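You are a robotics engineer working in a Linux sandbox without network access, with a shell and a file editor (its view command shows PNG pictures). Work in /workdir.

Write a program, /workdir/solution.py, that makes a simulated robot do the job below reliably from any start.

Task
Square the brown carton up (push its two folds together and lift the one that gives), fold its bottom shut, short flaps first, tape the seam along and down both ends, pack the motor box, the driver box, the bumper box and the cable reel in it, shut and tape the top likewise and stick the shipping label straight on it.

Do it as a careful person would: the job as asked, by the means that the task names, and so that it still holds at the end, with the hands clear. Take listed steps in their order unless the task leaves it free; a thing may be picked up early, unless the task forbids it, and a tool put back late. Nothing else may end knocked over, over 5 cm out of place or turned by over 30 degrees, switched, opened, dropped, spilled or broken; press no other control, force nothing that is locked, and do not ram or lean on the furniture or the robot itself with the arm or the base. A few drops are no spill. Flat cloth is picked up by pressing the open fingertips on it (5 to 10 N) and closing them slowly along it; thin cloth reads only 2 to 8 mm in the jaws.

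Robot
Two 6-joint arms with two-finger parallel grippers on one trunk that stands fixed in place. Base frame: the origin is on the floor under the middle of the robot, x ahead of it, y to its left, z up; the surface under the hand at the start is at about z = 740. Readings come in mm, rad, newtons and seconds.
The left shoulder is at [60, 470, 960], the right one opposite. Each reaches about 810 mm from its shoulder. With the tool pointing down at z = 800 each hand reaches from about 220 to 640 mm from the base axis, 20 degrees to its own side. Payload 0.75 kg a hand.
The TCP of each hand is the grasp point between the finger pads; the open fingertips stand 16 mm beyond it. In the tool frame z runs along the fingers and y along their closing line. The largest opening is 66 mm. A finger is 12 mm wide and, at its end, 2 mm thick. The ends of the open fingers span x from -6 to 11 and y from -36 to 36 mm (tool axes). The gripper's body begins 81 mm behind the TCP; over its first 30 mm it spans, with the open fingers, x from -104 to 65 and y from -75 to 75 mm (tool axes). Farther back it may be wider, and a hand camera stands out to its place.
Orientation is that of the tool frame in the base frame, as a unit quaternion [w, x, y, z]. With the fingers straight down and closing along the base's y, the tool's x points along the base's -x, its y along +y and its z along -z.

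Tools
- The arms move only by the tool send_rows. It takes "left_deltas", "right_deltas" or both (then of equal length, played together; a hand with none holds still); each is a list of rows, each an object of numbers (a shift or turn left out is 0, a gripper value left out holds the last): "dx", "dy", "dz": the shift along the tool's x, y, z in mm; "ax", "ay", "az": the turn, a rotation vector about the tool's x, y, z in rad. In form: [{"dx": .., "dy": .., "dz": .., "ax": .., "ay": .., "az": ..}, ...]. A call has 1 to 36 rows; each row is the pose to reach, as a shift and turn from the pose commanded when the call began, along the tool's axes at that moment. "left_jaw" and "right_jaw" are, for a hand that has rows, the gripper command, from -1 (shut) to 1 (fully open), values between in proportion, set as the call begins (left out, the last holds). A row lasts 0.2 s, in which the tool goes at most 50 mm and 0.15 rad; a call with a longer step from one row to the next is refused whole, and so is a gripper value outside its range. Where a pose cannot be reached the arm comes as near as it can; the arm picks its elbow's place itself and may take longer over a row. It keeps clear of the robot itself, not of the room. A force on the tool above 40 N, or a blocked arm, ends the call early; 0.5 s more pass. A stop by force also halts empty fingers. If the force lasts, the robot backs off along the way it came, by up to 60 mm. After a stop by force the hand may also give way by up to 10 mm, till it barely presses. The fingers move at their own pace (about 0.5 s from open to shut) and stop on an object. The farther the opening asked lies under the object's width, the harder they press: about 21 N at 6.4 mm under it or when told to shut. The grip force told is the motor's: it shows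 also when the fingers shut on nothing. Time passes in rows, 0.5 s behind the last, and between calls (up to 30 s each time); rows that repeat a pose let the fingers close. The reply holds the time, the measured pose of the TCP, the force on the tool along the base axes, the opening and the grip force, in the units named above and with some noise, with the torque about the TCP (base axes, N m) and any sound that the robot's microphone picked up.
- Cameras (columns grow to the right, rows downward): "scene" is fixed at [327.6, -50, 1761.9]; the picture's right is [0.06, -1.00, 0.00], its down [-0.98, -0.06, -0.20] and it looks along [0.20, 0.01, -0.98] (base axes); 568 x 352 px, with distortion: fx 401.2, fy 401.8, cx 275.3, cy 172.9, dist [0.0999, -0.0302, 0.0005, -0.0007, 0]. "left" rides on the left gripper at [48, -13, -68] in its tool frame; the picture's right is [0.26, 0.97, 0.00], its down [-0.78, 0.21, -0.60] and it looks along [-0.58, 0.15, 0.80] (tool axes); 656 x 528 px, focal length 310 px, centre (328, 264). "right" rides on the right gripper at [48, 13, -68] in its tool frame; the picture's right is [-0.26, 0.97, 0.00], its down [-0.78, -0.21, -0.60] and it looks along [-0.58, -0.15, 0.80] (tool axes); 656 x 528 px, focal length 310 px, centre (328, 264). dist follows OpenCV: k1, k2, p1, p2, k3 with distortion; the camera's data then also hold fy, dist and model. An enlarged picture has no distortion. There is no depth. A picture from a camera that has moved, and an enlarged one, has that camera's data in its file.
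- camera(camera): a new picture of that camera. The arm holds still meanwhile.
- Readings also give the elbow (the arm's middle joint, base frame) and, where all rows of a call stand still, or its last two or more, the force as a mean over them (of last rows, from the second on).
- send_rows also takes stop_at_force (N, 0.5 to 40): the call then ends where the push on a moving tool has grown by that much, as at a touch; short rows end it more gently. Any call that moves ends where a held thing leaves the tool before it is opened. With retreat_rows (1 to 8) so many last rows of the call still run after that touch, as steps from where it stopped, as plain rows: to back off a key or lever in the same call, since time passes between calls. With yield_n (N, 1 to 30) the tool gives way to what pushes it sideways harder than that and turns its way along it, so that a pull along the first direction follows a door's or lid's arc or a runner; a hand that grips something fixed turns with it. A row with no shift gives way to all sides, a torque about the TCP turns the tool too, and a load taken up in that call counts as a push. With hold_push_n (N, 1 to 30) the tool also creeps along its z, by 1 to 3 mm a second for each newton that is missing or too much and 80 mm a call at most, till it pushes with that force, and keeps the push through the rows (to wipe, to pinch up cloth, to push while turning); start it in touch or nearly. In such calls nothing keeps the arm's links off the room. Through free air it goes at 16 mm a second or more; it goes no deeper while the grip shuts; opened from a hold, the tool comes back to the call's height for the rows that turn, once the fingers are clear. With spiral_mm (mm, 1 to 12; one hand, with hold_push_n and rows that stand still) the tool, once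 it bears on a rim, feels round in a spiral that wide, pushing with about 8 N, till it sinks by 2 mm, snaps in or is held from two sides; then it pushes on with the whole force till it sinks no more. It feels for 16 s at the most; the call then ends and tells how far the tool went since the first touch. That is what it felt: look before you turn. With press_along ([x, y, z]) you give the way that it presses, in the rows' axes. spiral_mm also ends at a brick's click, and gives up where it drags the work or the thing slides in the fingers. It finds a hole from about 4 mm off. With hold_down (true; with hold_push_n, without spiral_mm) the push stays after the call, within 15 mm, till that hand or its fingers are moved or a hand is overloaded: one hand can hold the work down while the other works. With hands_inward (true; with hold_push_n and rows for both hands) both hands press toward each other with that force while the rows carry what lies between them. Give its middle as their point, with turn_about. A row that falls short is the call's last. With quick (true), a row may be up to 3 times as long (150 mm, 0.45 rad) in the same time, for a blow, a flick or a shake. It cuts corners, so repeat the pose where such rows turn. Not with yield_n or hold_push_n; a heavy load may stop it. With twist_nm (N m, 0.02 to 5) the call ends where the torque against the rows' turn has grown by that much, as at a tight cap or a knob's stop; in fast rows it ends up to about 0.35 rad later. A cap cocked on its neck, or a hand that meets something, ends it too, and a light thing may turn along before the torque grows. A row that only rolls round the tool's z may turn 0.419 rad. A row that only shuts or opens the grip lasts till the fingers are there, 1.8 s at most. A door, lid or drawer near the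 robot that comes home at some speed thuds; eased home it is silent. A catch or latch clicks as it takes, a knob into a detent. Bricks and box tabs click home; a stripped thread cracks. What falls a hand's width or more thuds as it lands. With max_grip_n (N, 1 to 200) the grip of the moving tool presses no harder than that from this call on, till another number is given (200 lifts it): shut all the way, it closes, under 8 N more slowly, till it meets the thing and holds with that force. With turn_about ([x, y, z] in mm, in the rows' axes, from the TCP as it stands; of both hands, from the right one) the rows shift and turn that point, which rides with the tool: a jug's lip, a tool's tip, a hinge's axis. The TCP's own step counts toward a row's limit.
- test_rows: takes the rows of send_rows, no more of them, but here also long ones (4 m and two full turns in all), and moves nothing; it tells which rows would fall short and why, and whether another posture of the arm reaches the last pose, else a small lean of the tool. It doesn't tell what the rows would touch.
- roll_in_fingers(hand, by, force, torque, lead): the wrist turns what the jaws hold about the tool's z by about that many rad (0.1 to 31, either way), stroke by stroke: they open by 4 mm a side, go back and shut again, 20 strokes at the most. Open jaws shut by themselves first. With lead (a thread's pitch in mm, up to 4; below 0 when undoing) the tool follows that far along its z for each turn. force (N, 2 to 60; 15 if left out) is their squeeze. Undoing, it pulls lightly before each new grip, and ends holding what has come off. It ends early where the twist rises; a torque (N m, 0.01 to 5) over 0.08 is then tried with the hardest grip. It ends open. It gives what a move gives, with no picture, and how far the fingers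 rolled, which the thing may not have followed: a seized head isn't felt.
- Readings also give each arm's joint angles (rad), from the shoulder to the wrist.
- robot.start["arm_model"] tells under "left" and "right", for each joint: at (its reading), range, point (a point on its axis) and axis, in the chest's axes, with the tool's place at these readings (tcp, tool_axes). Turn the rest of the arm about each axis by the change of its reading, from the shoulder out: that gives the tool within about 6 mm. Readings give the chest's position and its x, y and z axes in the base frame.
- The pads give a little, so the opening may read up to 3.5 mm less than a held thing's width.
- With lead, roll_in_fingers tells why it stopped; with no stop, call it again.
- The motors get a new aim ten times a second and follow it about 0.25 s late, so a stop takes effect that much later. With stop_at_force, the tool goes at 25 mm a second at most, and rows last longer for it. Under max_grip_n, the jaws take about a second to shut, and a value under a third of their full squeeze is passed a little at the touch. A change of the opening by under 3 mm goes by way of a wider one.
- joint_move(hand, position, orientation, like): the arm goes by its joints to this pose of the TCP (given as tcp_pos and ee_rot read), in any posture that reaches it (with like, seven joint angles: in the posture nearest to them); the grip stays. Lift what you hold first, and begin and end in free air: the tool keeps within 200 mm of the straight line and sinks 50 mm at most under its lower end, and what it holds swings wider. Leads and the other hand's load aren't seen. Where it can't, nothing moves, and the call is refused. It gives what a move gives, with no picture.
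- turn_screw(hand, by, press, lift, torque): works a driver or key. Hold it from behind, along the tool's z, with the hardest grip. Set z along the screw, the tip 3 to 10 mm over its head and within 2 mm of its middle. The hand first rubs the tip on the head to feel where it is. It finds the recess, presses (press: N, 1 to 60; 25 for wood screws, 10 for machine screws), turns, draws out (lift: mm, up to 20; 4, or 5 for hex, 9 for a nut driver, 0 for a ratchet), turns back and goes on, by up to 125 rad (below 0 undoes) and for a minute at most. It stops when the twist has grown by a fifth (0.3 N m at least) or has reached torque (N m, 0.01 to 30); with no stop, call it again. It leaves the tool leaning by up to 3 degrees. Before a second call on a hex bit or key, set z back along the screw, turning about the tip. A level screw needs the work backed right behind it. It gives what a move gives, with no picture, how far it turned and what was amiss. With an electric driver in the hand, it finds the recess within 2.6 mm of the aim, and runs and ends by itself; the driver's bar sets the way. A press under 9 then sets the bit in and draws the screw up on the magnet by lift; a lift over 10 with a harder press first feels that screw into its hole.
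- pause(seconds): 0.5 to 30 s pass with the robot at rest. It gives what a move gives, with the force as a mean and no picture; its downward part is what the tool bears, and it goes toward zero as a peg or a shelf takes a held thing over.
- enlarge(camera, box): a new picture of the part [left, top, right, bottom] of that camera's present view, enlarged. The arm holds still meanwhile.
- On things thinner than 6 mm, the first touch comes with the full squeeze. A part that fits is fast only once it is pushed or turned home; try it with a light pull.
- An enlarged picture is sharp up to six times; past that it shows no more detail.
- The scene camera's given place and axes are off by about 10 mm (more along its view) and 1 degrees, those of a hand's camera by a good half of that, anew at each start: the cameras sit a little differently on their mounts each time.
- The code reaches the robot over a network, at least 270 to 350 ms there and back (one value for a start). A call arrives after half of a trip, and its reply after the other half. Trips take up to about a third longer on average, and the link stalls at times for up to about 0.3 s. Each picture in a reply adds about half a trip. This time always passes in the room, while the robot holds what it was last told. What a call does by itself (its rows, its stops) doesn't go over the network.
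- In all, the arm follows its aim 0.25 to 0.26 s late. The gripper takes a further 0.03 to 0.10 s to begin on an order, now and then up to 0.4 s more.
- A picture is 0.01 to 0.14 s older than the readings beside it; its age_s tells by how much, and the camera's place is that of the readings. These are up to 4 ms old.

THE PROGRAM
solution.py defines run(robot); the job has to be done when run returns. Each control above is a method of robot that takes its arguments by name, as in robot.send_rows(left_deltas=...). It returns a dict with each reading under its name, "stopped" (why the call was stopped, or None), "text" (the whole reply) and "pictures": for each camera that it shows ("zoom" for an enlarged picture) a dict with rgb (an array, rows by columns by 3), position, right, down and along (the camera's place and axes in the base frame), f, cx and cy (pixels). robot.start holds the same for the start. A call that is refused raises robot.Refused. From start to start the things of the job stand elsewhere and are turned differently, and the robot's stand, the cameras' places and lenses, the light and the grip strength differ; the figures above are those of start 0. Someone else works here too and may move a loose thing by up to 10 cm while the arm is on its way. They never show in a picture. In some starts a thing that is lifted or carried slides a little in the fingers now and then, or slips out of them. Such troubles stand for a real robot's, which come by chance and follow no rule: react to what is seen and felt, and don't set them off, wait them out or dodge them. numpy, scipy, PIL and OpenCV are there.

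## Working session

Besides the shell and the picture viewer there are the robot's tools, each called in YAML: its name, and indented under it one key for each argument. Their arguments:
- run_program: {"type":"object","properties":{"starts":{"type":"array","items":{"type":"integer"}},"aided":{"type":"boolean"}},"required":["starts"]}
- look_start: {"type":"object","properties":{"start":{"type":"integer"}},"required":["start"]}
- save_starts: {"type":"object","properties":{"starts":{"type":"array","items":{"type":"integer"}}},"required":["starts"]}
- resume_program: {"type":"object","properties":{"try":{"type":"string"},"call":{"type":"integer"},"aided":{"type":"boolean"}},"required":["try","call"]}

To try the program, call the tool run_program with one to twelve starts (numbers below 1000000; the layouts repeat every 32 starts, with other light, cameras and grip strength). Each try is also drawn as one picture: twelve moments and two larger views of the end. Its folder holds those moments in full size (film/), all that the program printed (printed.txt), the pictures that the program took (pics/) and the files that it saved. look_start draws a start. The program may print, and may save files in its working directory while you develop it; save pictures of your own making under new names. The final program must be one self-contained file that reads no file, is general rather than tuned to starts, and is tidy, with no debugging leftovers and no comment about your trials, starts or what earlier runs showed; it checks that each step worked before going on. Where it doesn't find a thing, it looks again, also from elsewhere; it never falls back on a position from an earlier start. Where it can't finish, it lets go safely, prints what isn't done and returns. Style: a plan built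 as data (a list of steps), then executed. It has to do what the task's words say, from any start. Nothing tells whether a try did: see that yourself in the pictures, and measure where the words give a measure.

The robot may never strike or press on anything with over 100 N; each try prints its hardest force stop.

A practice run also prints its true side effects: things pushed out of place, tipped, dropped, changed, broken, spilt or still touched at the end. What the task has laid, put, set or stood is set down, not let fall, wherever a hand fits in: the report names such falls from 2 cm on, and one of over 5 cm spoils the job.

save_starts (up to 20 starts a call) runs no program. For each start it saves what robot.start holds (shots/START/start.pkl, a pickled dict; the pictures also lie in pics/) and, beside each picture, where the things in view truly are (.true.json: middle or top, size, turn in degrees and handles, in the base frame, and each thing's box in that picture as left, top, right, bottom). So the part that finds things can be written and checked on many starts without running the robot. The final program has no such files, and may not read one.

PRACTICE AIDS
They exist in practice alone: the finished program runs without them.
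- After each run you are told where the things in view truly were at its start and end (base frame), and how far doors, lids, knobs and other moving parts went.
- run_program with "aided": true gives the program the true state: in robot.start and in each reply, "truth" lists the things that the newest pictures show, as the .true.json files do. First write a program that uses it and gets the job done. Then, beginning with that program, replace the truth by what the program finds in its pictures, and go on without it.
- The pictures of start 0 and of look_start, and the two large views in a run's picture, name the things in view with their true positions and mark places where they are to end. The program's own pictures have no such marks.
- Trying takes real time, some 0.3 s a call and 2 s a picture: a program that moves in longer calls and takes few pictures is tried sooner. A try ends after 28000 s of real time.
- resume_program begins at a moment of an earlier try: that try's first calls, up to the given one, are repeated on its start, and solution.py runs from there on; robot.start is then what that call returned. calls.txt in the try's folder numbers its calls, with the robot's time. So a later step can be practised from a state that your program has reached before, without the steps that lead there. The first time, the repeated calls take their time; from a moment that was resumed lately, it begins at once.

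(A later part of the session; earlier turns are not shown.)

```bash
cd /workdir; cat src/f_bench.py src/g_poses.py
```

```text
# ---------------------------------------------------------------- the bench

PLATFORM = block((-200, 185), (-800, 800), (0, 843))  # the robot's own, with the distance that its arms keep from it
TABLE_TOP = block((0, 1200), (-1200, 1200), (0, TABLE))


def brighter_half(tones):
    return np.median(tones[tones[:, 2] > np.percentile(tones[:, 2], 40)], 0)


def resting(arm):
    return pose((250, 580 * arm.side, 1080), attitude())


class Bench:
    """The table and the things on it as last seen, and the robot that looks and moves among them."""

    def __init__(self, rig):
        self.rig, self.arms = rig, rig.arms
        self.carton = Thing('brown carton', 'brown orange', carton_shape, [2] + [0] * 8, 0, range(-90, 90, 5))
        self.carton.place = self.carton.place @ lying(2)
        self.leaflet = Thing('leaflet', 'white brown orange', leaflet_shape, [120], 0, range(-24, 25, 3))
        self.feeder = Thing('label feeder', 'white dark', feeder_shape, (), 75.5, range(-60, 61, 6))
        self.gun = Thing('tape gun', 'red orange', gun_shape, (), 29, range(-180, 180, 6))
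        self.label = Thing('shipping label', 'white dark', label_shape)
        self.goods = {good.name: good for good in (Thing('bumper box', 'blue', box_shape, (66, 46, 32), 16),
                                                   Thing('driver box', 'pink', box_shape, (72, 48, 22), 11),
                                                   Thing('motor box', 'white', box_shape, (52, 48, 38), 19),
                                                   Thing('cable reel', 'white green', reel_shape, (54, 54, 34), 17, [0]))}
        self.things = []  # those that stand on the table
        self.table = None  # its lowest and its highest x and y
        self.spots = {}  # where the carton is to be for each kind of work

    def solids(self, *left_out):
        left_out += tuple(arm.thing for arm in self.arms.values())
        return [solid for thing in self.things if thing not in left_out for solid in thing.solids()]

    def footing(self, points):
        """How far these points are inside the table's edges."""
        return min(np.min(points[..., :2] - self.table[0]), np.min(self.table[1] - points[..., :2]))

    def ease(self, hand, targets, width, solids):
        """The least room, in mm, that an arm has at these poses."""
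        arm = self.arms[hand]
        margin = min(map(arm.margin, targets))
        return margin if margin < 0 else min(margin, clearance(arm.swept(targets, width), [*solids, PLATFORM]))

    def route(self, hand, target, solids):
        """A way to the target that rises as far as it must to clear the solids."""
        arm, ways = self.arms[hand], []
        for level in range(900, 1300, 35):
            ends = [arm.solve(arm.aloft(end, level), q) for end, q in ((arm.goal, arm.q_goal), (target, arm.solve(target)))]
            poses = arm.sweep(*np.clip(ends, Q_MIN + 0.03, Q_MAX - 0.03))
            room = clearance(arm.swept(poses, OPEN), solids)
            ways.append((min(room, 25) + level / 200 * (1 if room < 0 else -1), poses + [target]))
            if room > 25:
                break
        return max(ways, key=lambda way: way[0])[1]

    def go(self, **options):
        """Take left= and right= through free air to their poses."""
        hands = [hand for hand in HANDS if hand in options]
        solids = [PLATFORM, TABLE_TOP, *self.solids()]
        solids += [solid for hand, arm in self.arms.items() if hand not in hands for solid in arm.solids(arm.q_goal)]
        options.update({hand: self.route(hand, options[hand], solids) for hand in hands})
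        self.rig.move(speed=200, turn=35, **options)
        for hand in hands:
            if self.arms[hand].adrift or np.abs(self.rig.q(hand) - self.arms[hand].q_goal).max() > 0.06:
                self.rig.anchor(hand)

    def park(self, *hands):
        self.go(**{hand: resting(self.arms[hand]) for hand in hands or HANDS})

    def find_table(self, view):
        self.rig.table_tones['scene'] = brighter_half(view.tones_at(grid((330, -560), (720, 300), 8, TABLE).reshape(-1, 3)))
        points = grid((150, -950), (1000, 950), 5, TABLE)
        bare = np.uint8(sample(self.rig.develop(view).coloured('table'), view.pixels(points), 0) > 0.5)
        bare = points[cv2.erode(bare, np.ones((11, 11), np.uint8)) > 0]
        self.table = bare.min(0)[:2] - 25, bare.max(0)[:2] + 25
        return bare

    def close_up(self, thing, rim=70):
        return self.rig.close_up(np.vstack([corners(solid) for solid in thing.solids()]), rim)

    def recognise(self, thing, view, radius, yaws, states):
        """Give the thing the likeliest of these states (place, form), fitted to the picture. Tells how sure that is."""
        others, fits = self.solids(thing), []
        for thing.place, thing.form in states:
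            cover = spot(view, thing, radius, yaws, others, self.table)
            bend = 3 * (thing is self.carton and thing.form[0] > 10)
            fits.append((refine(thing, [view], form_spread=bend, others=others) * (cover > 0.3), thing.place, thing.form))
        support, thing.place, thing.form = max(fits, key=lambda fit: fit[0])
        return support

    def glances(self, thing):
        """Pictures to seek a thing in: of its last place, of the whole table with the arms away, and from either hand."""
        yield self.close_up(thing), 130
        self.park()
        spot(self.rig.view('scene'), thing, 800, thing.yaws, self.solids(thing), self.table)
        yield self.close_up(thing), 800
        for hand, arm in self.arms.items():
            self.go(**{hand: arm.looking((400, 300 * arm.side, 1150), (450, 100 * arm.side, TABLE))})
            view = self.rig.view(hand)
            self.park(hand)
            yield view, 800

    def find(self, thing, states=None):
        """Bring a thing's place up to date. Returns the picture that it was found in."""
        states = states or [(thing.place, thing.form)]
        thing.place, thing.form = states[0]
        for view, radius in self.glances(thing):
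            if self.recognise(thing, view, radius, thing.yaws, states) > 0.5:
                return view
            thing.place, thing.form = states[0]
        raise Trouble(f'the {thing.name} is nowhere to be seen')

    def confirm(self, thing, hand):
        """Make sure with the hand's own camera that a thing is still where the hand is about to reach."""
        support = self.recognise(thing, self.rig.view(hand), 12, [0], [(thing.place, thing.form)])
        expect(support > 0.4, f'the {thing.name} is not where it was')

    def check_hold(self, hand):
        """Make sure that the hand still has its thing, and see how that sits in the fingers."""
        arm, view, tool = self.arms[hand], self.rig.view(hand), self.rig.where(hand)
        expect(self.rig.width(hand) > 12, f'the {arm.thing.name} has slipped out of the fingers')

        def change(numbers):
            arm.thing.place = tool @ small_pose(numbers) @ inv(arm.grip)

        if adjust([(view, arm.thing)], change, (5, 1, 5, 0.02, 0.2, 0.02), ((60, True), (30, True), *COARSE))[0] > 0.4:
            arm.grip = inv(arm.thing.place) @ tool


# ---------------------------------------------------------------- where the hands go on the carton

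def flat_frame(carton):
    """On the table under the long wall that the carton lies on; its folds are at y = 110 and y = -260."""
    return carton.place @ inv(lying(carton.form[0]))


def top_frame(place):
    """Between the upper hinges of the long walls of a carton in this place; x runs away from the left arm."""
    return flat_pose(*place[:2, 3], place[2, 3] + 48, wrap(heading(place[:, 0]) + 60, 180) - 60)


def standing(spot, end):
    """The place of a carton that stands on a spot with its top (1) or its bottom (-1) up."""
    return spot @ pose((0, 0, 50 if end > 0 else 124), np.diag([1, end, end]))


def pressing(arm, point):
    """Shut fingers on a point, leaning as far as the arm's reach asks."""
    way = (point - arm.shoulder)[:2]
    return tip(point, attitude(heading(way), np.interp(norm(way), (480, 740), (0, 52)), heading(way)))


def dragging(arms, flat, height):
    return dict(left=pressing(arms['left'], apply(flat, (-60, 70, 11 + height))),
                right=pressing(arms['right'], apply(flat, (0, -190, 12 + height))))


def pinning(x, z):
    """Shut fingers over the lower long flap, which stands out from under the upper layer by 4 mm."""
    return tip((x, 55, z), attitude(0, 45, -90), (4, -1, TIP))


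def lifting(y, z):
    """The lower one of the open fingers, as a ramp for the free fold."""
    return tip((-25, y, z), attitude(90, 25), (0, -OPEN / 2, TIP))


def swinging(walls):
    """The lifting finger with the walls at this angle: under the fold at first, later behind the wall."""
    if walls < 65:
        return lifting(-107 - 150 * cos(walls), max(0, 150 * sin(walls) - 6))
    below = np.interp(walls, (85, 115), (14, 29))
    radius = 150 - (below - 4 - 4 * cos(walls)) / sin(walls)
    return lifting(-110 - radius * cos(walls) - 4 * sin(walls), 8 + 150 * sin(walls) - below)


def pinching(place):
    """On the bottom flap that is uppermost in the lying carton. At first it is bent up a little, for the wrist's sake."""
    bend = np.interp(-place[2, 2], (0, 0.2), (10, 0))
    return place @ pose((0, 77, -102), rot(X, bend)) @ tip(8 * Z, frame((sin(22), 0, cos(22)), y=-Y))


def tipping(start, spot):
    """The carton's places from where it lies or stands, rolling up over its edge, to standing bottom up on a spot."""
    first, yaw = np.degrees(np.arcsin(np.clip(-start[2, 2], -1, 1))), heading(start[:, 0])
    for t in np.linspace(0, 1, 26):
        angle, up = np.interp(t, (0, 0.6), (first, 90)), np.interp(t, (0.2, 0.35, 0.92, 1), (0, 20, 20, 0))
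        x, y = between(start, spot, np.interp(t, (0.3 * sin(first), 0.6), (0, 1)))[:2, 3]
        turn = wrap(heading(spot[:, 0]) - yaw) * np.interp(t, (0.3, 0.92), (0, 1))
        yield pose((x, y, TABLE + 79 * cos(angle) + 124 * sin(angle) + up), rot(Z, yaw + turn) @ rot(X, 90 + angle))


def pivoting(axle, out=0):
    """A corner of either hand's shut fingers on the end walls, where the axle's x passes through them."""
    return dict(left=axle @ tip(-(114 + out) * X, rot(X, 27) @ attitude(0, 42) @ rot(Z, -13), (-2, 0, TIP)),
                right=axle @ tip((114 + out) * X, rot(X, 20) @ attitude(180, 42) @ rot(Z, -13), (9, 0, TIP)))


def roofing(end, angle, up=0):
    """The inner one of the open fingers slanting over the edge of a short flap, so that it folds it by pressing down."""
    slant = np.interp(angle, (45, 90), (30, 0))
    face = max(angle, 24 + slant)
    inward, height = 76 * sin(angle) - 22 * sin(face) - 3 * cos(face), 76 * cos(angle) - 22 * cos(face) + 3 * sin(face)
    rotation = rot(X, 16) @ rot(Y, -end * slant) @ attitude(spin=90)
    return tip((end * (112 - inward), 18, height - 4 + up), rotation, (0, end * OPEN / 2, TIP))


def creasing(end, width, z):
    """The fingers astride an end wall and its folded flap."""
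    return tip((end * (114 - width / 2), 18, z - 4), rot(X, 16) @ attitude(spin=90))


def folding(top, angle, out=0, up=0):
    """Either hand's shut fingers behind its long flap."""
    y, z = 77 + out - 60 * sin(angle) + 7 * cos(angle), up + 60 * cos(angle) + 4 * sin(angle)
    return dict(left=top @ tip((-40, y, z), attitude(-10, 38)), right=top @ tip((-40, -y, z), attitude(125, 50, 125)))


SEAM_HOLD = tip((-75, 0, 4), attitude(0, 38))
FLAP_HOLD = tip((-30, 56, 2), attitude(-60, 47, -60))


def gun_grip(droop):
    """The tool's pose in the gun's frame. Once it is lifted, the gun droops in the fingers."""
    return pose((-76, -26, -2), attitude(0, 25 + droop, 180))


def taping(x, z, pitch, y=0):
    """The gun's place with its roller at this point; with a pitch of 0 it points straight down."""
    return pose((x, y, z), rot(Y, pitch) @ np.column_stack([-Z, X, -Y])) @ pose(-ROLLER)


LABEL_GRIP = tip((-42, 0, 0), frame(lean(0, 62), y=Z), (3.5, 0, TIP))


def smoothing(x, z):
    """Both open fingertips across the label."""
    return tip((x, 0, z), attitude(180, 35), (3.5, 0, TIP))


def good_grip(good, tilt, depth):
    """The tool's pose in the frame of one of the goods, with the fingertips that far below its top."""
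    return tip(good.form[2] / 2 * Z, attitude(0, tilt), (3.5, 0, TIP - depth / cos(tilt)))


def slot(y, z, up=0):
    """A place in the carton between its short flaps, or on the way down to it; x runs toward the nearer long wall."""
    inward, slant = np.interp(up, (90, 140), (0, 20)), np.interp(z + up, (60, 200), (2, 14))
    return pose((0, y - inward * np.sign(y), z + up - 94), rot(Y, -slant) @ rot(Z, 90 * np.sign(y)))


# ---------------------------------------------------------------- where the carton goes on the table

Needs = namedtuple('Needs', 'poses points feet')  # (hand, pose, width) to reach; points to be free; points to be on the table
FLAT_POINTS = cloud([block((-124, 124), (-260, 110), (0, 12))])


def listed(*pairs):
    return [(hand, target, 0) for pair in pairs for hand, target in pair.items()]


def needs_to_drag(bench, halfway):
    ends = flat_frame(bench.carton), bench.spots['square']
    ways = [between(halfway, end, t) for end in ends for t in (0.4, 0.8)] + [halfway]
    return Needs(listed(*(dragging(bench.arms, way, 0) for way in (*ends, halfway))),
                 np.vstack([apply(way, FLAT_POINTS) for way in ways]), apply(halfway, [(-60, 70, 0), (0, -190, 0)]))


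def needs_to_square(bench, spot):
    poses = [('left', spot @ pinning(x, z), 0) for x, z in ((-114, 4), (-138, 0))]
    poses += [('right', spot @ target, OPEN) for target in (lifting(-275, 0), swinging(137))]
    poses += [('right', backed(pinching(spot @ lying(90)), back), 33) for back in (0, 50)] + listed(dragging(bench.arms, spot, 0))
    leaning = block((-120, 120), (0, 150), (-4, 0), pose((0, 110, 4), rot(X, 43)))
    return Needs(poses, apply(spot, np.vstack([FLAT_POINTS, cloud([leaning])])),
                 apply(spot, [(-138, 55, 0), (-25, -275, 0), (-60, -110, 0)]))


def needs_to_turn(spot):
    poses = listed(*(pivoting(spot @ pose((0, y, z)), 15) for y, z in ((14, 88), (-60, 180))))
    solids = [block((-120, 120), (-140, 90), (0, 170), spot)]
    return Needs(poses, cloud(solids), corners(block((-90, 90), (-50, 50), (0, 0), spot)))


def needs_to_shut(bench, spot):
    needs = needs_to_turn(spot)
    for top in (top_frame(standing(spot, end)) for end in (-1, 1)):
        guns = [top @ taping(*place) for place in ((136, -45, 24), (-134, -48, -62), (-175, -40, -25))]
        needs.poses.extend([('left', top @ hold, 44) for hold in (SEAM_HOLD, FLAP_HOLD)]
                           + [('right', top @ roofing(end, 0, 20), OPEN) for end in (-1, 1)]
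                           + [('right', top @ creasing(end, 60, -33), 60) for end in (-1, 1)]
                           + [('right', gun @ gun_grip(27), 22) for gun in guns]
                           + listed(folding(top, 0, 20), folding(top, 90)))
    needs.poses.append(('right', backed(pinching(standing(spot, -1)), 40), 33))
    return needs._replace(points=np.vstack([needs.points, *(cloud(moved(gun, gun_shape())) for gun in guns)]))


def needs_to_pack(bench, spot):
    needs, top = needs_to_turn(spot), top_frame(standing(spot, 1))
    needs.poses.extend(('left', top @ slot(y, 30, up) @ pose(20 * Z, attitude(0, 25)), 56)
                       for y in (-35, 40) for up in (30, 175))
    return needs


WORK = dict(square=(needs_to_square, (450, -140, -20)), shut=(needs_to_shut, (420, -140, -42)),
            pack=(needs_to_pack, (390, -20, -60)))  # what each kind of work needs, and where the arms do it best


def hand_points(bench, needs):
    return np.vstack([bench.arms[hand].swept([target], width) for hand, target, width in needs.poses])


def margins(bench, needs):
    """The room, in mm, that is left for each of these needs among the things that stay where they are."""
    hands = hand_points(bench, needs)
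    points = np.vstack([needs.points, hands])
    return vec(*(clearance(points, thing.solids()) - 8 for thing in (bench.feeder, bench.leaflet, bench.gun)),
               clearance(hands, [PLATFORM]), bench.footing(needs.feet) - 5,
               *(bench.arms[hand].margin(target) + 8 for hand, target, _ in needs.poses))


def best_spot(bench, needs, start):
    """Shift and turn a spot on the table for as long as that gives the work more room."""
    @lru_cache(None)
    def strain(x, y, turn):
        room = margins(bench, needs(bench, flat_pose(start[0] + x, start[1] + y, TABLE, start[2] + turn / 3)))
        return np.exp(-room / 8).sum() + norm((x, y, turn)) / 300

    shift = np.zeros(3)
    for step in (24, 12, 6):
        last = None
        while not np.array_equal(shift, last):
            last = shift
            shift = min(last + step * np.array(list(itertools.product((0, -1, 1), repeat=3))), key=lambda s: strain(*s))
    return flat_pose(start[0] + shift[0], start[1] + shift[1], TABLE, start[2] + shift[2] / 3)
```

```bash
cd /workdir; cat src/h_steps.py src/i_plan.py
```

```text
# ---------------------------------------------------------------- steps: getting ready

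OUTLOOKS = [dict(left=((320, 100, 1060), 90), right=((310, -400, 950), 60)),  # the hands' cameras: places and spins
            dict(left=((440, 150, 980), 30), right=((300, -270, 1020), 45)),
            dict(left=((300, 30, 1090), -60), right=((440, -420, 1020), -30)),
            dict(left=((520, 180, 980), -120), right=((400, -390, 1020), -135)),
            dict(left=((310, 200, 990), -75), right=((320, -80, 960), -15))]


def take_stock(bench, whole):
    """Find roughly where everything is."""
    motor, reel = bench.goods['motor box'], bench.goods['cable reel']
    bench.things, bench.leaflet.form = [], vec(120)
    for thing in (bench.carton, bench.leaflet, bench.feeder, bench.gun, *bench.goods.values()):
        spot(whole, thing, 700, thing.yaws, bench.solids(), bench.table)
        if thing is bench.leaflet:
            thing.form = vec(270)
            refine(thing, [whole])
        if thing is reel:  # only their edges tell these two white things apart
            both = bench.rig.close_up(np.array([motor.middle, reel.middle]), 80)
            bench.recognise(motor, both, 15, motor.yaws, [(motor.place, motor.form), (raised(reel.place, 2), motor.form)])
            spot(whole, reel, 700, reel.yaws, bench.solids(), bench.table)
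        bench.things.append(thing)


def survey(bench):
    """Find everything, and from many views of it the errors of the arms and the cameras."""
    rig, left, right = bench.rig, bench.arms['left'], bench.arms['right']
    bench.park()
    whole = rig.view('scene')
    bare = bench.find_table(whole)
    take_stock(bench, whole)
    outlooks = [{hand: bench.arms[hand].looking(eye, (440, -190, TABLE), spin) for hand, (eye, spin) in outlook.items()}
                for outlook in OUTLOOKS]
    outlooks.append(dict(left=left.looking(bench.feeder.middle + (-200, 60, 180), bench.feeder.middle - 60 * X),
                         right=right.looking(bench.gun.middle + (-90, -20, 230), bench.gun.middle)))
    views = []
    for outlook in outlooks:
        bench.go(**outlook, rest=1)
        views += [rig.view(hand) for hand in HANDS]
    for hand in HANDS:
        rig.table_tones[hand] = brighter_half(np.vstack([view.tones_at(bare[::4]) for view in views if view.camera == hand]))
    views = [bench.find(bench.carton), *map(rig.develop, views)]
    calibrate(rig, [(view, bench.carton) for view in views[:-2]], ((70, True), (35, True), (12, True), (5, False), (3, False)))
    views += [bench.find(thing) for thing in bench.things[2:]]
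    refine(bench.leaflet, [rig.develop(whole)])
    sightings = [(view, thing) for view in map(rig.develop, views) for thing in bench.things
                 if len(outline(view, thing.solids(), [])[0]) > 10]
    support = calibrate(rig, sightings, ((8, False), (5, False), (3, False)))
    expect(np.median(support) > 0.7, 'the pictures do not agree with one another')
    bench.spots = {work: best_spot(bench, *WORK[work]) for work in WORK}


def turns(good):
    """The turns about the vertical after which one of the goods looks the same to the fingers."""
    step = 20 if good.shape is reel_shape else 90 if good.form[0] < OPEN - 10 else 180
    return [flat_pose(0, 0, 0, turn) for turn in range(0, 360, step)]


def best_grip(bench, hand, good, tilts, depth, solids):
    """The grip on one of the goods that leaves the hand most room among these solids, and that room."""
    options = [(turn @ good_grip(good, tilt, depth), 15 - abs(tilt) / 10) for turn in turns(good) for tilt in tilts]
    rooms = [min(enough, bench.ease(hand, [raised(good.place @ grip, up) for up in (0, 60)], OPEN, solids))
             for grip, enough in options]
    return options[np.argmax(rooms)][0], max(rooms)


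def packing_grip(bench, good):
    """The same for the grip that it is packed with, once the carton stands by."""
    carton = moved(standing(bench.spots['pack'], 1), carton_shape(90, *[90] * 4, *[-8] * 4))
    return best_grip(bench, 'left', good, [PACKING_TILT], PACKING_DEPTH, bench.solids(good, bench.carton) + carton)


def pick(bench, hand, good, grip):
    rig, arm = bench.rig, bench.arms[hand]
    bench.go(**{hand: raised(good.place @ grip, 60), hand + '_jaw': 1}, rest=1)
    bench.confirm(good, hand)
    rig.move(**{hand: [raised(good.place @ grip, 35), good.place @ grip]}, speed=60)
    rig.jaws(**{hand: 0}, rest=3)
    expect(40 < rig.width(hand) < 58, f'the fingers have missed the {good.name}')
    arm.hold(good, grip, 0.8)
    rig.move(**{hand: raised(arm.goal, 30)}, speed=80)


def put(bench, hand, places):
    """Lower what the hand holds through these places, let go of it and rise again."""
    rig, arm = bench.rig, bench.arms[hand]
    good, way = arm.thing, [place @ arm.grip for place in places]
    expect(rig.width(hand) > 40, f'the {good.name} has slipped out of the fingers')
    rig.move(**{hand: way}, speed=70, turn=20, rest=1)
    good.place = places[-1]
    arm.hold(None)
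    rig.jaws(**{hand: rig.width(hand) + 14})
    rig.move(**{hand: way[-2::-1]}, speed=110)


def handy(bench, good, kept_free, room):
    return clearance(kept_free, good.solids()) > 12 + room and packing_grip(bench, good)[1] > room


def set_aside(bench, good, kept_free):
    """Move one of the goods toward the left arm: to a handy place, or with the right hand at least into its reach."""
    others, shoulder, trial = bench.solids(good), bench.arms['left'].shoulder, copy(good)
    points = [point for point in grid((300, -100), (560, 480), 20, good.middle[2]).reshape(-1, 3)
              if bench.footing(point) > 50 and clearance(point[None], others) > 60]
    for hand in HANDS:
        grip, room = best_grip(bench, hand, good, (0, 15, -15, 28, -28, -40), min(good.form[2] - 8, 22), others)
        for point in sorted(points, key=lambda point: norm(point - shoulder)) if room > 0 else []:
            for turn in (0, 180, 45, -45, 135, -135, 90, -90):
                place = trial.place = flat_pose(*point, heading(point - shoulder) + turn)
                if (bench.ease(hand, [raised(place @ grip, up) for up in (0, 50)], OPEN, others) > 5
                        and (hand == 'right' or handy(bench, trial, kept_free, 10))):
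                    pick(bench, hand, good, grip)
                    bench.go(**{hand: raised(place @ grip, 50)})
                    put(bench, hand, [raised(place, 50), place])
                    return True
    return False


def clear_the_way(bench):
    """Move those of the goods aside that lie where the carton or the hands are going to be."""
    halfway = best_halfway(bench)
    needs = [needs_to_drag(bench, halfway)] + [WORK[work][0](bench, spot) for work, spot in bench.spots.items()]
    kept_free = np.vstack([points for need in needs for points in (need.points, hand_points(bench, need))])
    kept_free = kept_free[kept_free[:, 2] < TABLE + 70]
    for _ in range(3 * len(bench.goods)):
        in_the_way = [good for good in bench.goods.values() if not handy(bench, good, kept_free, 3)]
        for good in sorted(in_the_way, key=lambda good: norm(good.middle - bench.arms['left'].shoulder)):
            bench.find(good)
            if set_aside(bench, good, kept_free):
                bench.park()
                bench.find(good)
                break
        else:
            break
    expect(all(clearance(kept_free, good.solids()) > 0 for good in bench.goods.values()), 'goods are left in the way')


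# ---------------------------------------------------------------- steps: the carton

def best_halfway(bench):
    middle = between(flat_frame(bench.carton) @ pose(-75 * Y), bench.spots['square'] @ pose(-75 * Y), 0.5) @ pose(75 * Y)
    return best_spot(bench, needs_to_drag, (*middle[:2, 3], heading(middle[:, 0])))


def both(pairs):
    """From a list of poses for both hands to a list for each."""
    return {hand: [pair[hand] for pair in pairs] for hand in HANDS}


def drag_flat(bench):
    """Draw the flat carton, under a fingertip of either hand, to where both can work on it."""
    rig, carton, spot = bench.rig, bench.carton, bench.spots['square']
    bench.find(carton)
    start, halfway, press = flat_frame(carton), best_halfway(bench), dict(left=-3 * Z, right=-3 * Z)
    way = [between(a, b, t) for a, b in ((start, halfway), (halfway, spot)) for t in np.linspace(0.2, 1, 5)]
    bench.go(**dragging(bench.arms, start, 30), left_jaw=-1, right_jaw=-1)
    rig.move(**dragging(bench.arms, start, 4), speed=60)
    rig.move(**dragging(bench.arms, start, 0), speed=8, push=press)
    rig.move(**both([dragging(bench.arms, flat, 0) for flat in way]), speed=50, push=press, rest=1)
    rig.move(**dragging(bench.arms, spot, 40), speed=60)
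    carton.place = spot @ lying(carton.form[0])
    bench.find(carton)
    expect(np.all(np.less(gap(flat_frame(carton), spot), (18, 5))), 'the flat carton has not come along')


def find_lying(bench, angles):
    """Find the carton on its side, and how far its walls stand."""
    flat = flat_frame(bench.carton)
    bench.find(bench.carton, [(flat @ lying(walls), vec(walls, *[0] * 8)) for walls in angles])
    return flat_frame(bench.carton), bench.carton.form[0]


def square_up(bench):
    """One hand holds the lower layer while the other pushes the free fold toward it, lifts it and creases the walls."""
    rig = bench.rig
    flat, walls = find_lying(bench, (2, 30, 55, 80))

    def height(hand, target):
        return rig.where(hand)[2, 3] - (flat @ target)[2, 3]

    bench.go(left=flat @ pinning(-135, 40), right=flat @ lifting(-273, 40), left_jaw=-1, right_jaw=1)
    rig.move(left=flat @ pinning(-135, 10), right=flat @ lifting(-273, 10), speed=70)
    rig.move(left=flat @ pinning(-135, 0), right=flat @ lifting(-273, 2), speed=20, push=dict(left=-4 * Z, right=-2 * Z))
    pin, lift = raised(flat, height('left', pinning(0, 0))), raised(flat, height('right', lifting(0, 0)))
    rig.move(left=pin @ pinning(-135, 6), right=lift @ lifting(-273, 1), speed=25)
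    rig.move(left=pin @ pinning(-116, 6), speed=20)
    rig.move(left=pin @ pinning(-116, 4), speed=4, push=dict(left=-6 * Z))
    expect(2 < height('left', pinning(0, 0)) - (pin - flat)[2, 3] < 6.3, 'the fingers have missed the lower flap')
    inward = flat[:3, 1]
    rig.move(left=pin @ pinning(-116, 4), right=lift @ swinging(2), speed=20, push=dict(left=-14 * Z, right=3 * inward))
    rig.move(right=[lift @ swinging(angle) for angle in range(6, 91, 7)], speed=60, push=dict(right=3 * inward))
    rig.move(right=[lift @ swinging(angle) for angle in (99, 108, 116)], speed=60, push=dict(right=2 * inward - 3 * Z))
    rig.move(left=[pin @ pinning(-122, 9), pin @ pinning(-145, 40)], speed=40)
    rig.move(right=[lift @ swinging(angle) for angle in (123, 130, 137)], speed=50, push=dict(right=-4 * Z))
    rig.call('pause', seconds=10)
    rig.move(right=[lift @ swinging(angle) for angle in range(130, 94, -7)] + [raised(lift @ swinging(80), 30)], speed=70)
    expect(abs(find_lying(bench, (90, 70, 45, 2))[1] - 90) < 8, 'the carton does not stay square')


def find_square(bench, *rolls):
    """Find the squared carton. It may stand top up (0) or bottom up (180), or lie on a long wall (90, -90)."""
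    carton = bench.carton
    under = flat_pose(*carton.middle[:2], TABLE, heading(carton.place[:, 0]))
    bench.find(carton, [(under @ pose({0: 50, 90: 79, 180: 124}[abs(roll)] * Z, rot(X, roll)), carton.form) for roll in rolls])


def stands(bench, end, work):
    tops = top_frame(bench.carton.place), top_frame(standing(bench.spots[work], end))
    return np.all(np.less(gap(*tops), (15, 5)))


def stand_up(bench):
    """Take the open carton by a flap and stand it, bottom up, where it is to be shut."""
    rig, carton = bench.rig, bench.carton
    find_square(bench, *((180, 90) if carton.place[2, 2] < -0.5 else (90, 180)))
    if stands(bench, -1, 'shut'):
        return
    way = list(tipping(carton.place, bench.spots['shut']))
    bench.go(left=resting(bench.arms['left']), right=backed(pinching(way[0]), 50), right_jaw=0)
    rig.move(right=pinching(way[0]), speed=70)
    rig.jaws(right=0, rest=3)
    expect(1.2 < rig.width('right') < 6, 'the fingers have missed the flap')
    rig.move(right=list(map(pinching, way)), speed=100, rest=1)
    rig.jaws(right=30)
    rig.move(right=backed(pinching(way[-1]), 50))
    carton.place = way[-1]
    find_square(bench, 180, 90)
    expect(stands(bench, -1, 'shut'), 'the carton does not stand on its spot')


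def shift(bench, end, work):
    """Stand the taped carton on the spot for some work, with its top (1) or its bottom (-1) up.

    It is held between two fingertips, near its top, so that it turns top up by its own weight when it is lifted.
    """
    rig, carton, spot = bench.rig, bench.carton, bench.spots[work]
    find_square(bench, *((0,) if carton.place[2, 2] > 0.5 else (180, 90, -90, 0)))
    if stands(bench, end, work):
        return
    level = top_frame(carton.place)[:3, :3]
    if carton.place[2, 2] * end > 0.5:
        way = [pose((*carton.middle[:2], TABLE + 80), level), raised(spot, 80)]
    else:
        side = np.sign(carton.place[:3, 1] @ (Z - level[:, 1]))
        first = pose(apply(carton.place, (0, 14 * side, 38)), level)
        onward = side * np.sign(carton.place[:3, 0] @ level[:, 0])
        arc = [spot @ pose((0, onward * (128 * sin(angle) - 79), 128 * cos(angle))) for angle in np.linspace(6, 46.6, 6)]
        way = [first, pose((*first[:2, 3], TABLE + 145), level) @ pose(-24 * Y), raised(arc[0], 15), *arc]
    bench.go(**pivoting(raised(way[0], 20), 22), left_jaw=-1, right_jaw=-1)
    rig.move(**both([pivoting(way[0], 12), pivoting(way[0], 1)]), speed=40)
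    for a, b in zip(way[:1] + way, way):
        for axle in [between(a, b, t) for t in np.linspace(0, 1, 2 + int(gap(a, b)[1] / 10))[1:]]:
            rig.move(**pivoting(axle), speed=60, turn=20, rest=3 * (a is b), push=dict(left=8 * axle[:3, 0], right=-8 * axle[:3, 0]))
    rig.move(**pivoting(way[-1], 1), speed=2, rest=1)
    rig.move(**pivoting(raised(way[-1], 10), 25), speed=50)
    carton.place = standing(spot, end)
    find_square(bench, 0, 90, -90, 180)
    expect(stands(bench, end, work), 'the carton does not stand on its spot')


def flaps(end, long):
    """Where the angles of the two long or short flaps at one end are in the carton's form."""
    return [3 + 2 * end + long, 5 + 2 * end + long]


def fold_short_flap(bench, end, side):
    """Fold it in, then crease it against its wall so that it stays down."""
    rig, carton = bench.rig, bench.carton
    if end > 0:
        shift(bench, end, 'shut')
    else:
        stand_up(bench)
    top = top_frame(carton.place)
    bench.go(left=resting(bench.arms['left']), right=top @ roofing(side, 0, 40), right_jaw=1)
    rig.move(right=top @ roofing(side, 0, 6), speed=60)
    rig.move(right=top @ roofing(side, 3), speed=10, push=dict(right=-7 * Z))
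    rig.move(right=[top @ roofing(side, angle) for angle in range(15, 91, 15)], speed=50, push=dict(right=-6 * Z))
    rig.move(right=top @ creasing(side, 52, -24), speed=45, push=dict(right=-4 * Z))
    expect(rig.lag('right')[2] < 12, 'the fingers have missed the wall')
    rig.move(right=top @ creasing(side, 24, -33), right_jaw=jaw(24), speed=40, rest=6, push=dict(right=-3 * Z))
    rig.call('pause', seconds=9)
    rig.move(right=top @ creasing(side, 45, -25), right_jaw=jaw(50), speed=40)
    rig.move(right=top @ creasing(side, 50, 60), speed=70)
    carton.form[flaps(end, False)[int(side * carton.place[:3, 0] @ top[:3, 0] < 0)]] = 88


def fold_long_flaps(bench, end):
    """Both hands fold theirs at once, so that the carton is not pushed away."""
    rig, carton = bench.rig, bench.carton
    bench.find(carton)
    top = top_frame(carton.place)
    bench.go(**folding(top, 0, 25, 20), left_jaw=-1, right_jaw=-1)
    rig.move(**folding(top, 0, 10), speed=60)
    for first, last, force in ((0, 25, 4), (25, 55, 7), (55, 90, 7)):
        push = {hand: force * top[:3, :3] @ (0, -arm.side * cos(last), -sin(last)) for hand, arm in bench.arms.items()}
        rig.move(**both([folding(top, angle) for angle in np.linspace(first, last, 5)]), speed=45, push=push)
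    rig.call('pause', seconds=5)
    misses = [rig.lag(hand)[2] for hand in HANDS]
    rig.move(**both([folding(top, 70), folding(top, 50), folding(top, 50, 20, 40)]), speed=60)
    expect(max(misses) < 18, 'the long flaps do not go down')
    carton.form[flaps(end, True)] = 51
    bench.find(carton)


# ---------------------------------------------------------------- steps: taping

def take_gun(bench):
    rig, gun, arm = bench.rig, bench.gun, bench.arms['right']
    bench.find(gun)
    twists = [flat_pose(-76, -26, 0, turn) @ pose((76, 26, 0)) for turn in (0, 4, -4, 8, -8, 12, -12)]
    twist = max(twists, key=lambda twist: min(2, *(arm.margin(target) for target in ways_to(gun.place @ twist @ gun_grip(0)))))
    bench.go(right=ways_to(gun.place @ twist @ gun_grip(0))[0], right_jaw=1, rest=1)
    bench.confirm(gun, 'right')
    bench.spots['gun'] = gun.place @ twist
    _, down, up = ways_to(gun.place @ twist @ gun_grip(0))
    rig.move(right=down, speed=60)
    rig.jaws(right=0, rest=4)
    expect(17 < rig.width('right') < 26, 'the fingers have missed the handle')
    arm.hold(gun, gun_grip(27), 3)
    rig.move(right=up, speed=45, rest=3)
    bench.check_hold('right')


def ways_to(grip):
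    return backed(grip, 80), grip, raised(grip, 120)


# The roller's way (x, z, pitch), the push on it (x, z), the speed, and where the left hand holds meanwhile.
STROKES = [([(142, 0, 16), (136, -42, 20)], (0, 0), 60, SEAM_HOLD),
           ([(126, -42, 24)] * 4, (-6, 0), 15, SEAM_HOLD),
           ([(126, -6, 20)], (-6, 0), 20, SEAM_HOLD),
           ([(124, 24, 15), (90, 22, 12)], (0, 0), 30, SEAM_HOLD),
           ([(90, 14, 12)], (-1, -8), 20, SEAM_HOLD),
           ([(20, 14, -5)], (-1, -8), 40, SEAM_HOLD),
           ([(-40, 14, -14)], (1, -7), 40, FLAP_HOLD),
           ([(-100, 14, -25)], (1, -7), 40, FLAP_HOLD),
           ([(-108, 22, -35), (-134, 16, -48), (-134, -3, -62)], (0, 0), 30, FLAP_HOLD),
           ([(-126, -3, -62)] * 4, (7, 0), 15, FLAP_HOLD),
           ([(-126, -20, -62)], (7, 0), 15, FLAP_HOLD),
           ([(-126, -42, -62)], (7, 0), 15, FLAP_HOLD),
           ([(-134, -48, -62)], (0, 0), 30, FLAP_HOLD),
           ([(-160, -48, -30), (-175, 0, -20), (-175, 50, -15)], (0, 0), 80, FLAP_HOLD)]


def tape(bench, end):
    """Roll tape up the far wall, along the seam and down the near wall, while the left hand holds the flaps shut."""
    rig, carton, arm = bench.rig, bench.carton, bench.arms['right']
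    bench.find(carton)
    top, hold = top_frame(carton.place), SEAM_HOLD
    bench.go(left=raised(top @ hold, 70), right=top @ taping(140, 45, 10, -70) @ arm.grip, left_jaw=jaw(44))
    rig.move(left=raised(top @ hold, 26), speed=45)
    rig.move(left=top @ hold, speed=25, push=dict(left=-15 * Z))
    expect(rig.lag('left')[2] < 8, 'the flaps do not shut')
    carton.form[flaps(end, True) + flaps(end, False)] = 90
    bench.check_hold('right')
    arm.contact, trim = apply(inv(arm.grip), ROLLER), 0
    for way, (along, down), speed, next_hold in STROKES:
        if next_hold is not hold:
            rig.move(left=[raised(top @ hold, 25), raised(top @ next_hold, 25)], left_jaw=jaw(20), speed=80)
            rig.move(left=top @ next_hold, speed=30, push=dict(left=-12 * Z))
            hold = next_hold
        rig.move(right=[top @ taping(*place, trim) @ arm.grip for place in way], left=top @ hold, speed=speed,
                 push=dict(right=top[:3, :3] @ (along, 0, down), left=top[:3, :3] @ (-along / 2, 0, -14)))
        trim -= 0.6 * apply(inv(top) @ rig.where('right'), arm.contact)[1]
    arm.contact = np.zeros(3)
    rig.move(left=raised(top @ pose(40 * Y) @ hold, 50), speed=60)
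    bench.park('left')


def put_gun_back(bench):
    """Set its nose down first, then lower the handle till it lies flat."""
    rig, gun, arm, spot = bench.rig, bench.gun, bench.arms['right'], bench.spots['gun']
    nose, handle = vec(117, 0, -29), arm.grip[:3, 3] * (1, 1, 0)
    way = [spot @ pose(nose + rot(Y, droop) @ (handle - nose), gun_grip(0)[:3, :3]) for droop in (30, 20, 10, 0)]
    bench.go(right=raised(way[0], 40))
    rig.move(right=way[0], speed=60)
    arm.hold(gun, arm.grip, 1.5)
    rig.move(right=way[1:], speed=40, push=dict(right=-2 * Z))
    arm.hold(None)
    rig.move(right=way[-1], right_jaw=1, rest=3)
    rig.move(right=raised(backed(way[-1], 50), 40), speed=90)
    gun.place = spot


# ---------------------------------------------------------------- steps: packing

PACKING_TILT, PACKING_DEPTH = 25, 12


def pack(bench, name, y, floor):
    """Set one of the goods into the carton, at y across it and that high above its bottom."""
    rig, good, arm = bench.rig, bench.goods[name], bench.arms['left']
    shift(bench, 1, 'pack')
    bench.find(good)
    grip, room = packing_grip(bench, good)
    if room < 0:
        set_aside(bench, good, cloud(bench.carton.solids()))
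        raise Trouble(f'the {name} lay where the left hand could not take it')
    top, turn = top_frame(bench.carton.place), good_grip(good, PACKING_TILT, PACKING_DEPTH) @ inv(grip)
    places = [top @ slot(y, floor + good.form[2] / 2, up) @ turn for up in (185 - floor, 140 - floor, 95 - floor, 1 if floor else 12)]
    pick(bench, 'left', good, grip)
    bench.go(left=places[0] @ grip, rest=1)
    bench.check_hold('left')
    put(bench, 'left', places)
    bench.things.remove(good)


# ---------------------------------------------------------------- steps: the label

def take_label(bench):
    rig, feeder = bench.rig, bench.feeder
    bench.park('right')
    bench.find(feeder)
    bench.go(left=feeder.place @ pose(-32 * X) @ LABEL_GRIP, left_jaw=jaw(23), rest=1)
    rig.move(left=feeder.place @ LABEL_GRIP, speed=40)
    rig.jaws(left=0, rest=3)
    rig.move(left=[feeder.place @ pose((x, 0, z)) @ LABEL_GRIP for x, z in ((0, 15), (0, 40), (-40, 80))], speed=40)
    bench.arms['left'].hold(bench.label, pose(-42 * X, rot(Y, -41)) @ pose(42 * X) @ LABEL_GRIP)


def stick_label(bench):
    """Its hanging end lands first. The right hand holds it down while the left one slides out from under it."""
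    rig = bench.rig
    bench.find(bench.carton)
    spot, press = top_frame(bench.carton.place) @ pose((0, -28, 2)), dict(right=-6 * Z)
    arc = [spot @ pose((99 - 97 * cos(angle), 0, 97 * sin(angle))) @ LABEL_GRIP for angle in (42, 34, 26, 18, 10, 2)]
    bench.go(left=raised(arc[0], 25), right=spot @ smoothing(90, 50), right_jaw=jaw(44))
    rig.move(left=arc, speed=25)
    rig.move(right=[spot @ smoothing(50, 30), spot @ smoothing(50, 6)], speed=60)
    rig.move(right=spot @ smoothing(50, 0), speed=8, push=press)
    rig.move(right=spot @ smoothing(-10, 0), speed=30, push=press)
    bench.arms['left'].hold(None)
    rig.jaws(left=6)
    rig.move(left=[spot @ pose((x, 0, z)) @ LABEL_GRIP for x, z in ((-45, 8), (-70, 50))], speed=30)
    rig.move(right=spot @ smoothing(-54, 0), speed=30, push=press)
    rig.move(right=spot @ smoothing(-54, 50), speed=60)


# ---------------------------------------------------------------- the plan

BOTTOM, TOP = NEAR, FAR = -1, 1
PLAN = [('find everything', survey),
        ('clear the way', clear_the_way),
        ('draw the flat carton into reach', drag_flat),
        ('square the carton up', square_up),
        ('stand it bottom up', stand_up),
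        ('fold one short bottom flap', fold_short_flap, BOTTOM, FAR),
        ('fold the other short bottom flap', fold_short_flap, BOTTOM, NEAR),
        ('fold the long bottom flaps', fold_long_flaps, BOTTOM),
        ('take the tape gun', take_gun),
        ('tape the bottom', tape, BOTTOM),
        ('put the tape gun back', put_gun_back),
        ('turn the carton over', shift, TOP, 'pack'),
        ('pack the motor box', pack, 'motor box', 40, 0),
        ('pack the bumper box', pack, 'bumper box', -33, 0),
        ('pack the driver box', pack, 'driver box', -31, 32),
        ('pack the cable reel', pack, 'cable reel', 40, 38),
        ('fold one short top flap', fold_short_flap, TOP, FAR),
        ('fold the other short top flap', fold_short_flap, TOP, NEAR),
        ('fold the long top flaps', fold_long_flaps, TOP),
        ('take the tape gun again', take_gun),
        ('tape the top', tape, TOP),
        ('put the tape gun back again', put_gun_back),
        ('take the label', take_label),
        ('stick the label on', stick_label),
        ('take the hands away', Bench.park)]


def withdraw(bench):
    """Take both hands off the work."""
    rig = bench.rig
    rig.move(**{hand: raised(arm.goal, 30) for hand, arm in bench.arms.items()}, speed=60)
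    bench.park()


def run(robot):
    bench = Bench(Rig(robot))
    for number, (name, step, *arguments) in enumerate(PLAN):
        for attempt in range(3):
            try:
                if attempt:
                    withdraw(bench)
                step(bench, *arguments)
                break
            except (Trouble, robot.Refused) as trouble:
                print(f'Could not {name}: {trouble}')
        else:
            print('Not done: ' + '; '.join(name for name, *_ in PLAN[number:]))
            return
    print('Done.')
```

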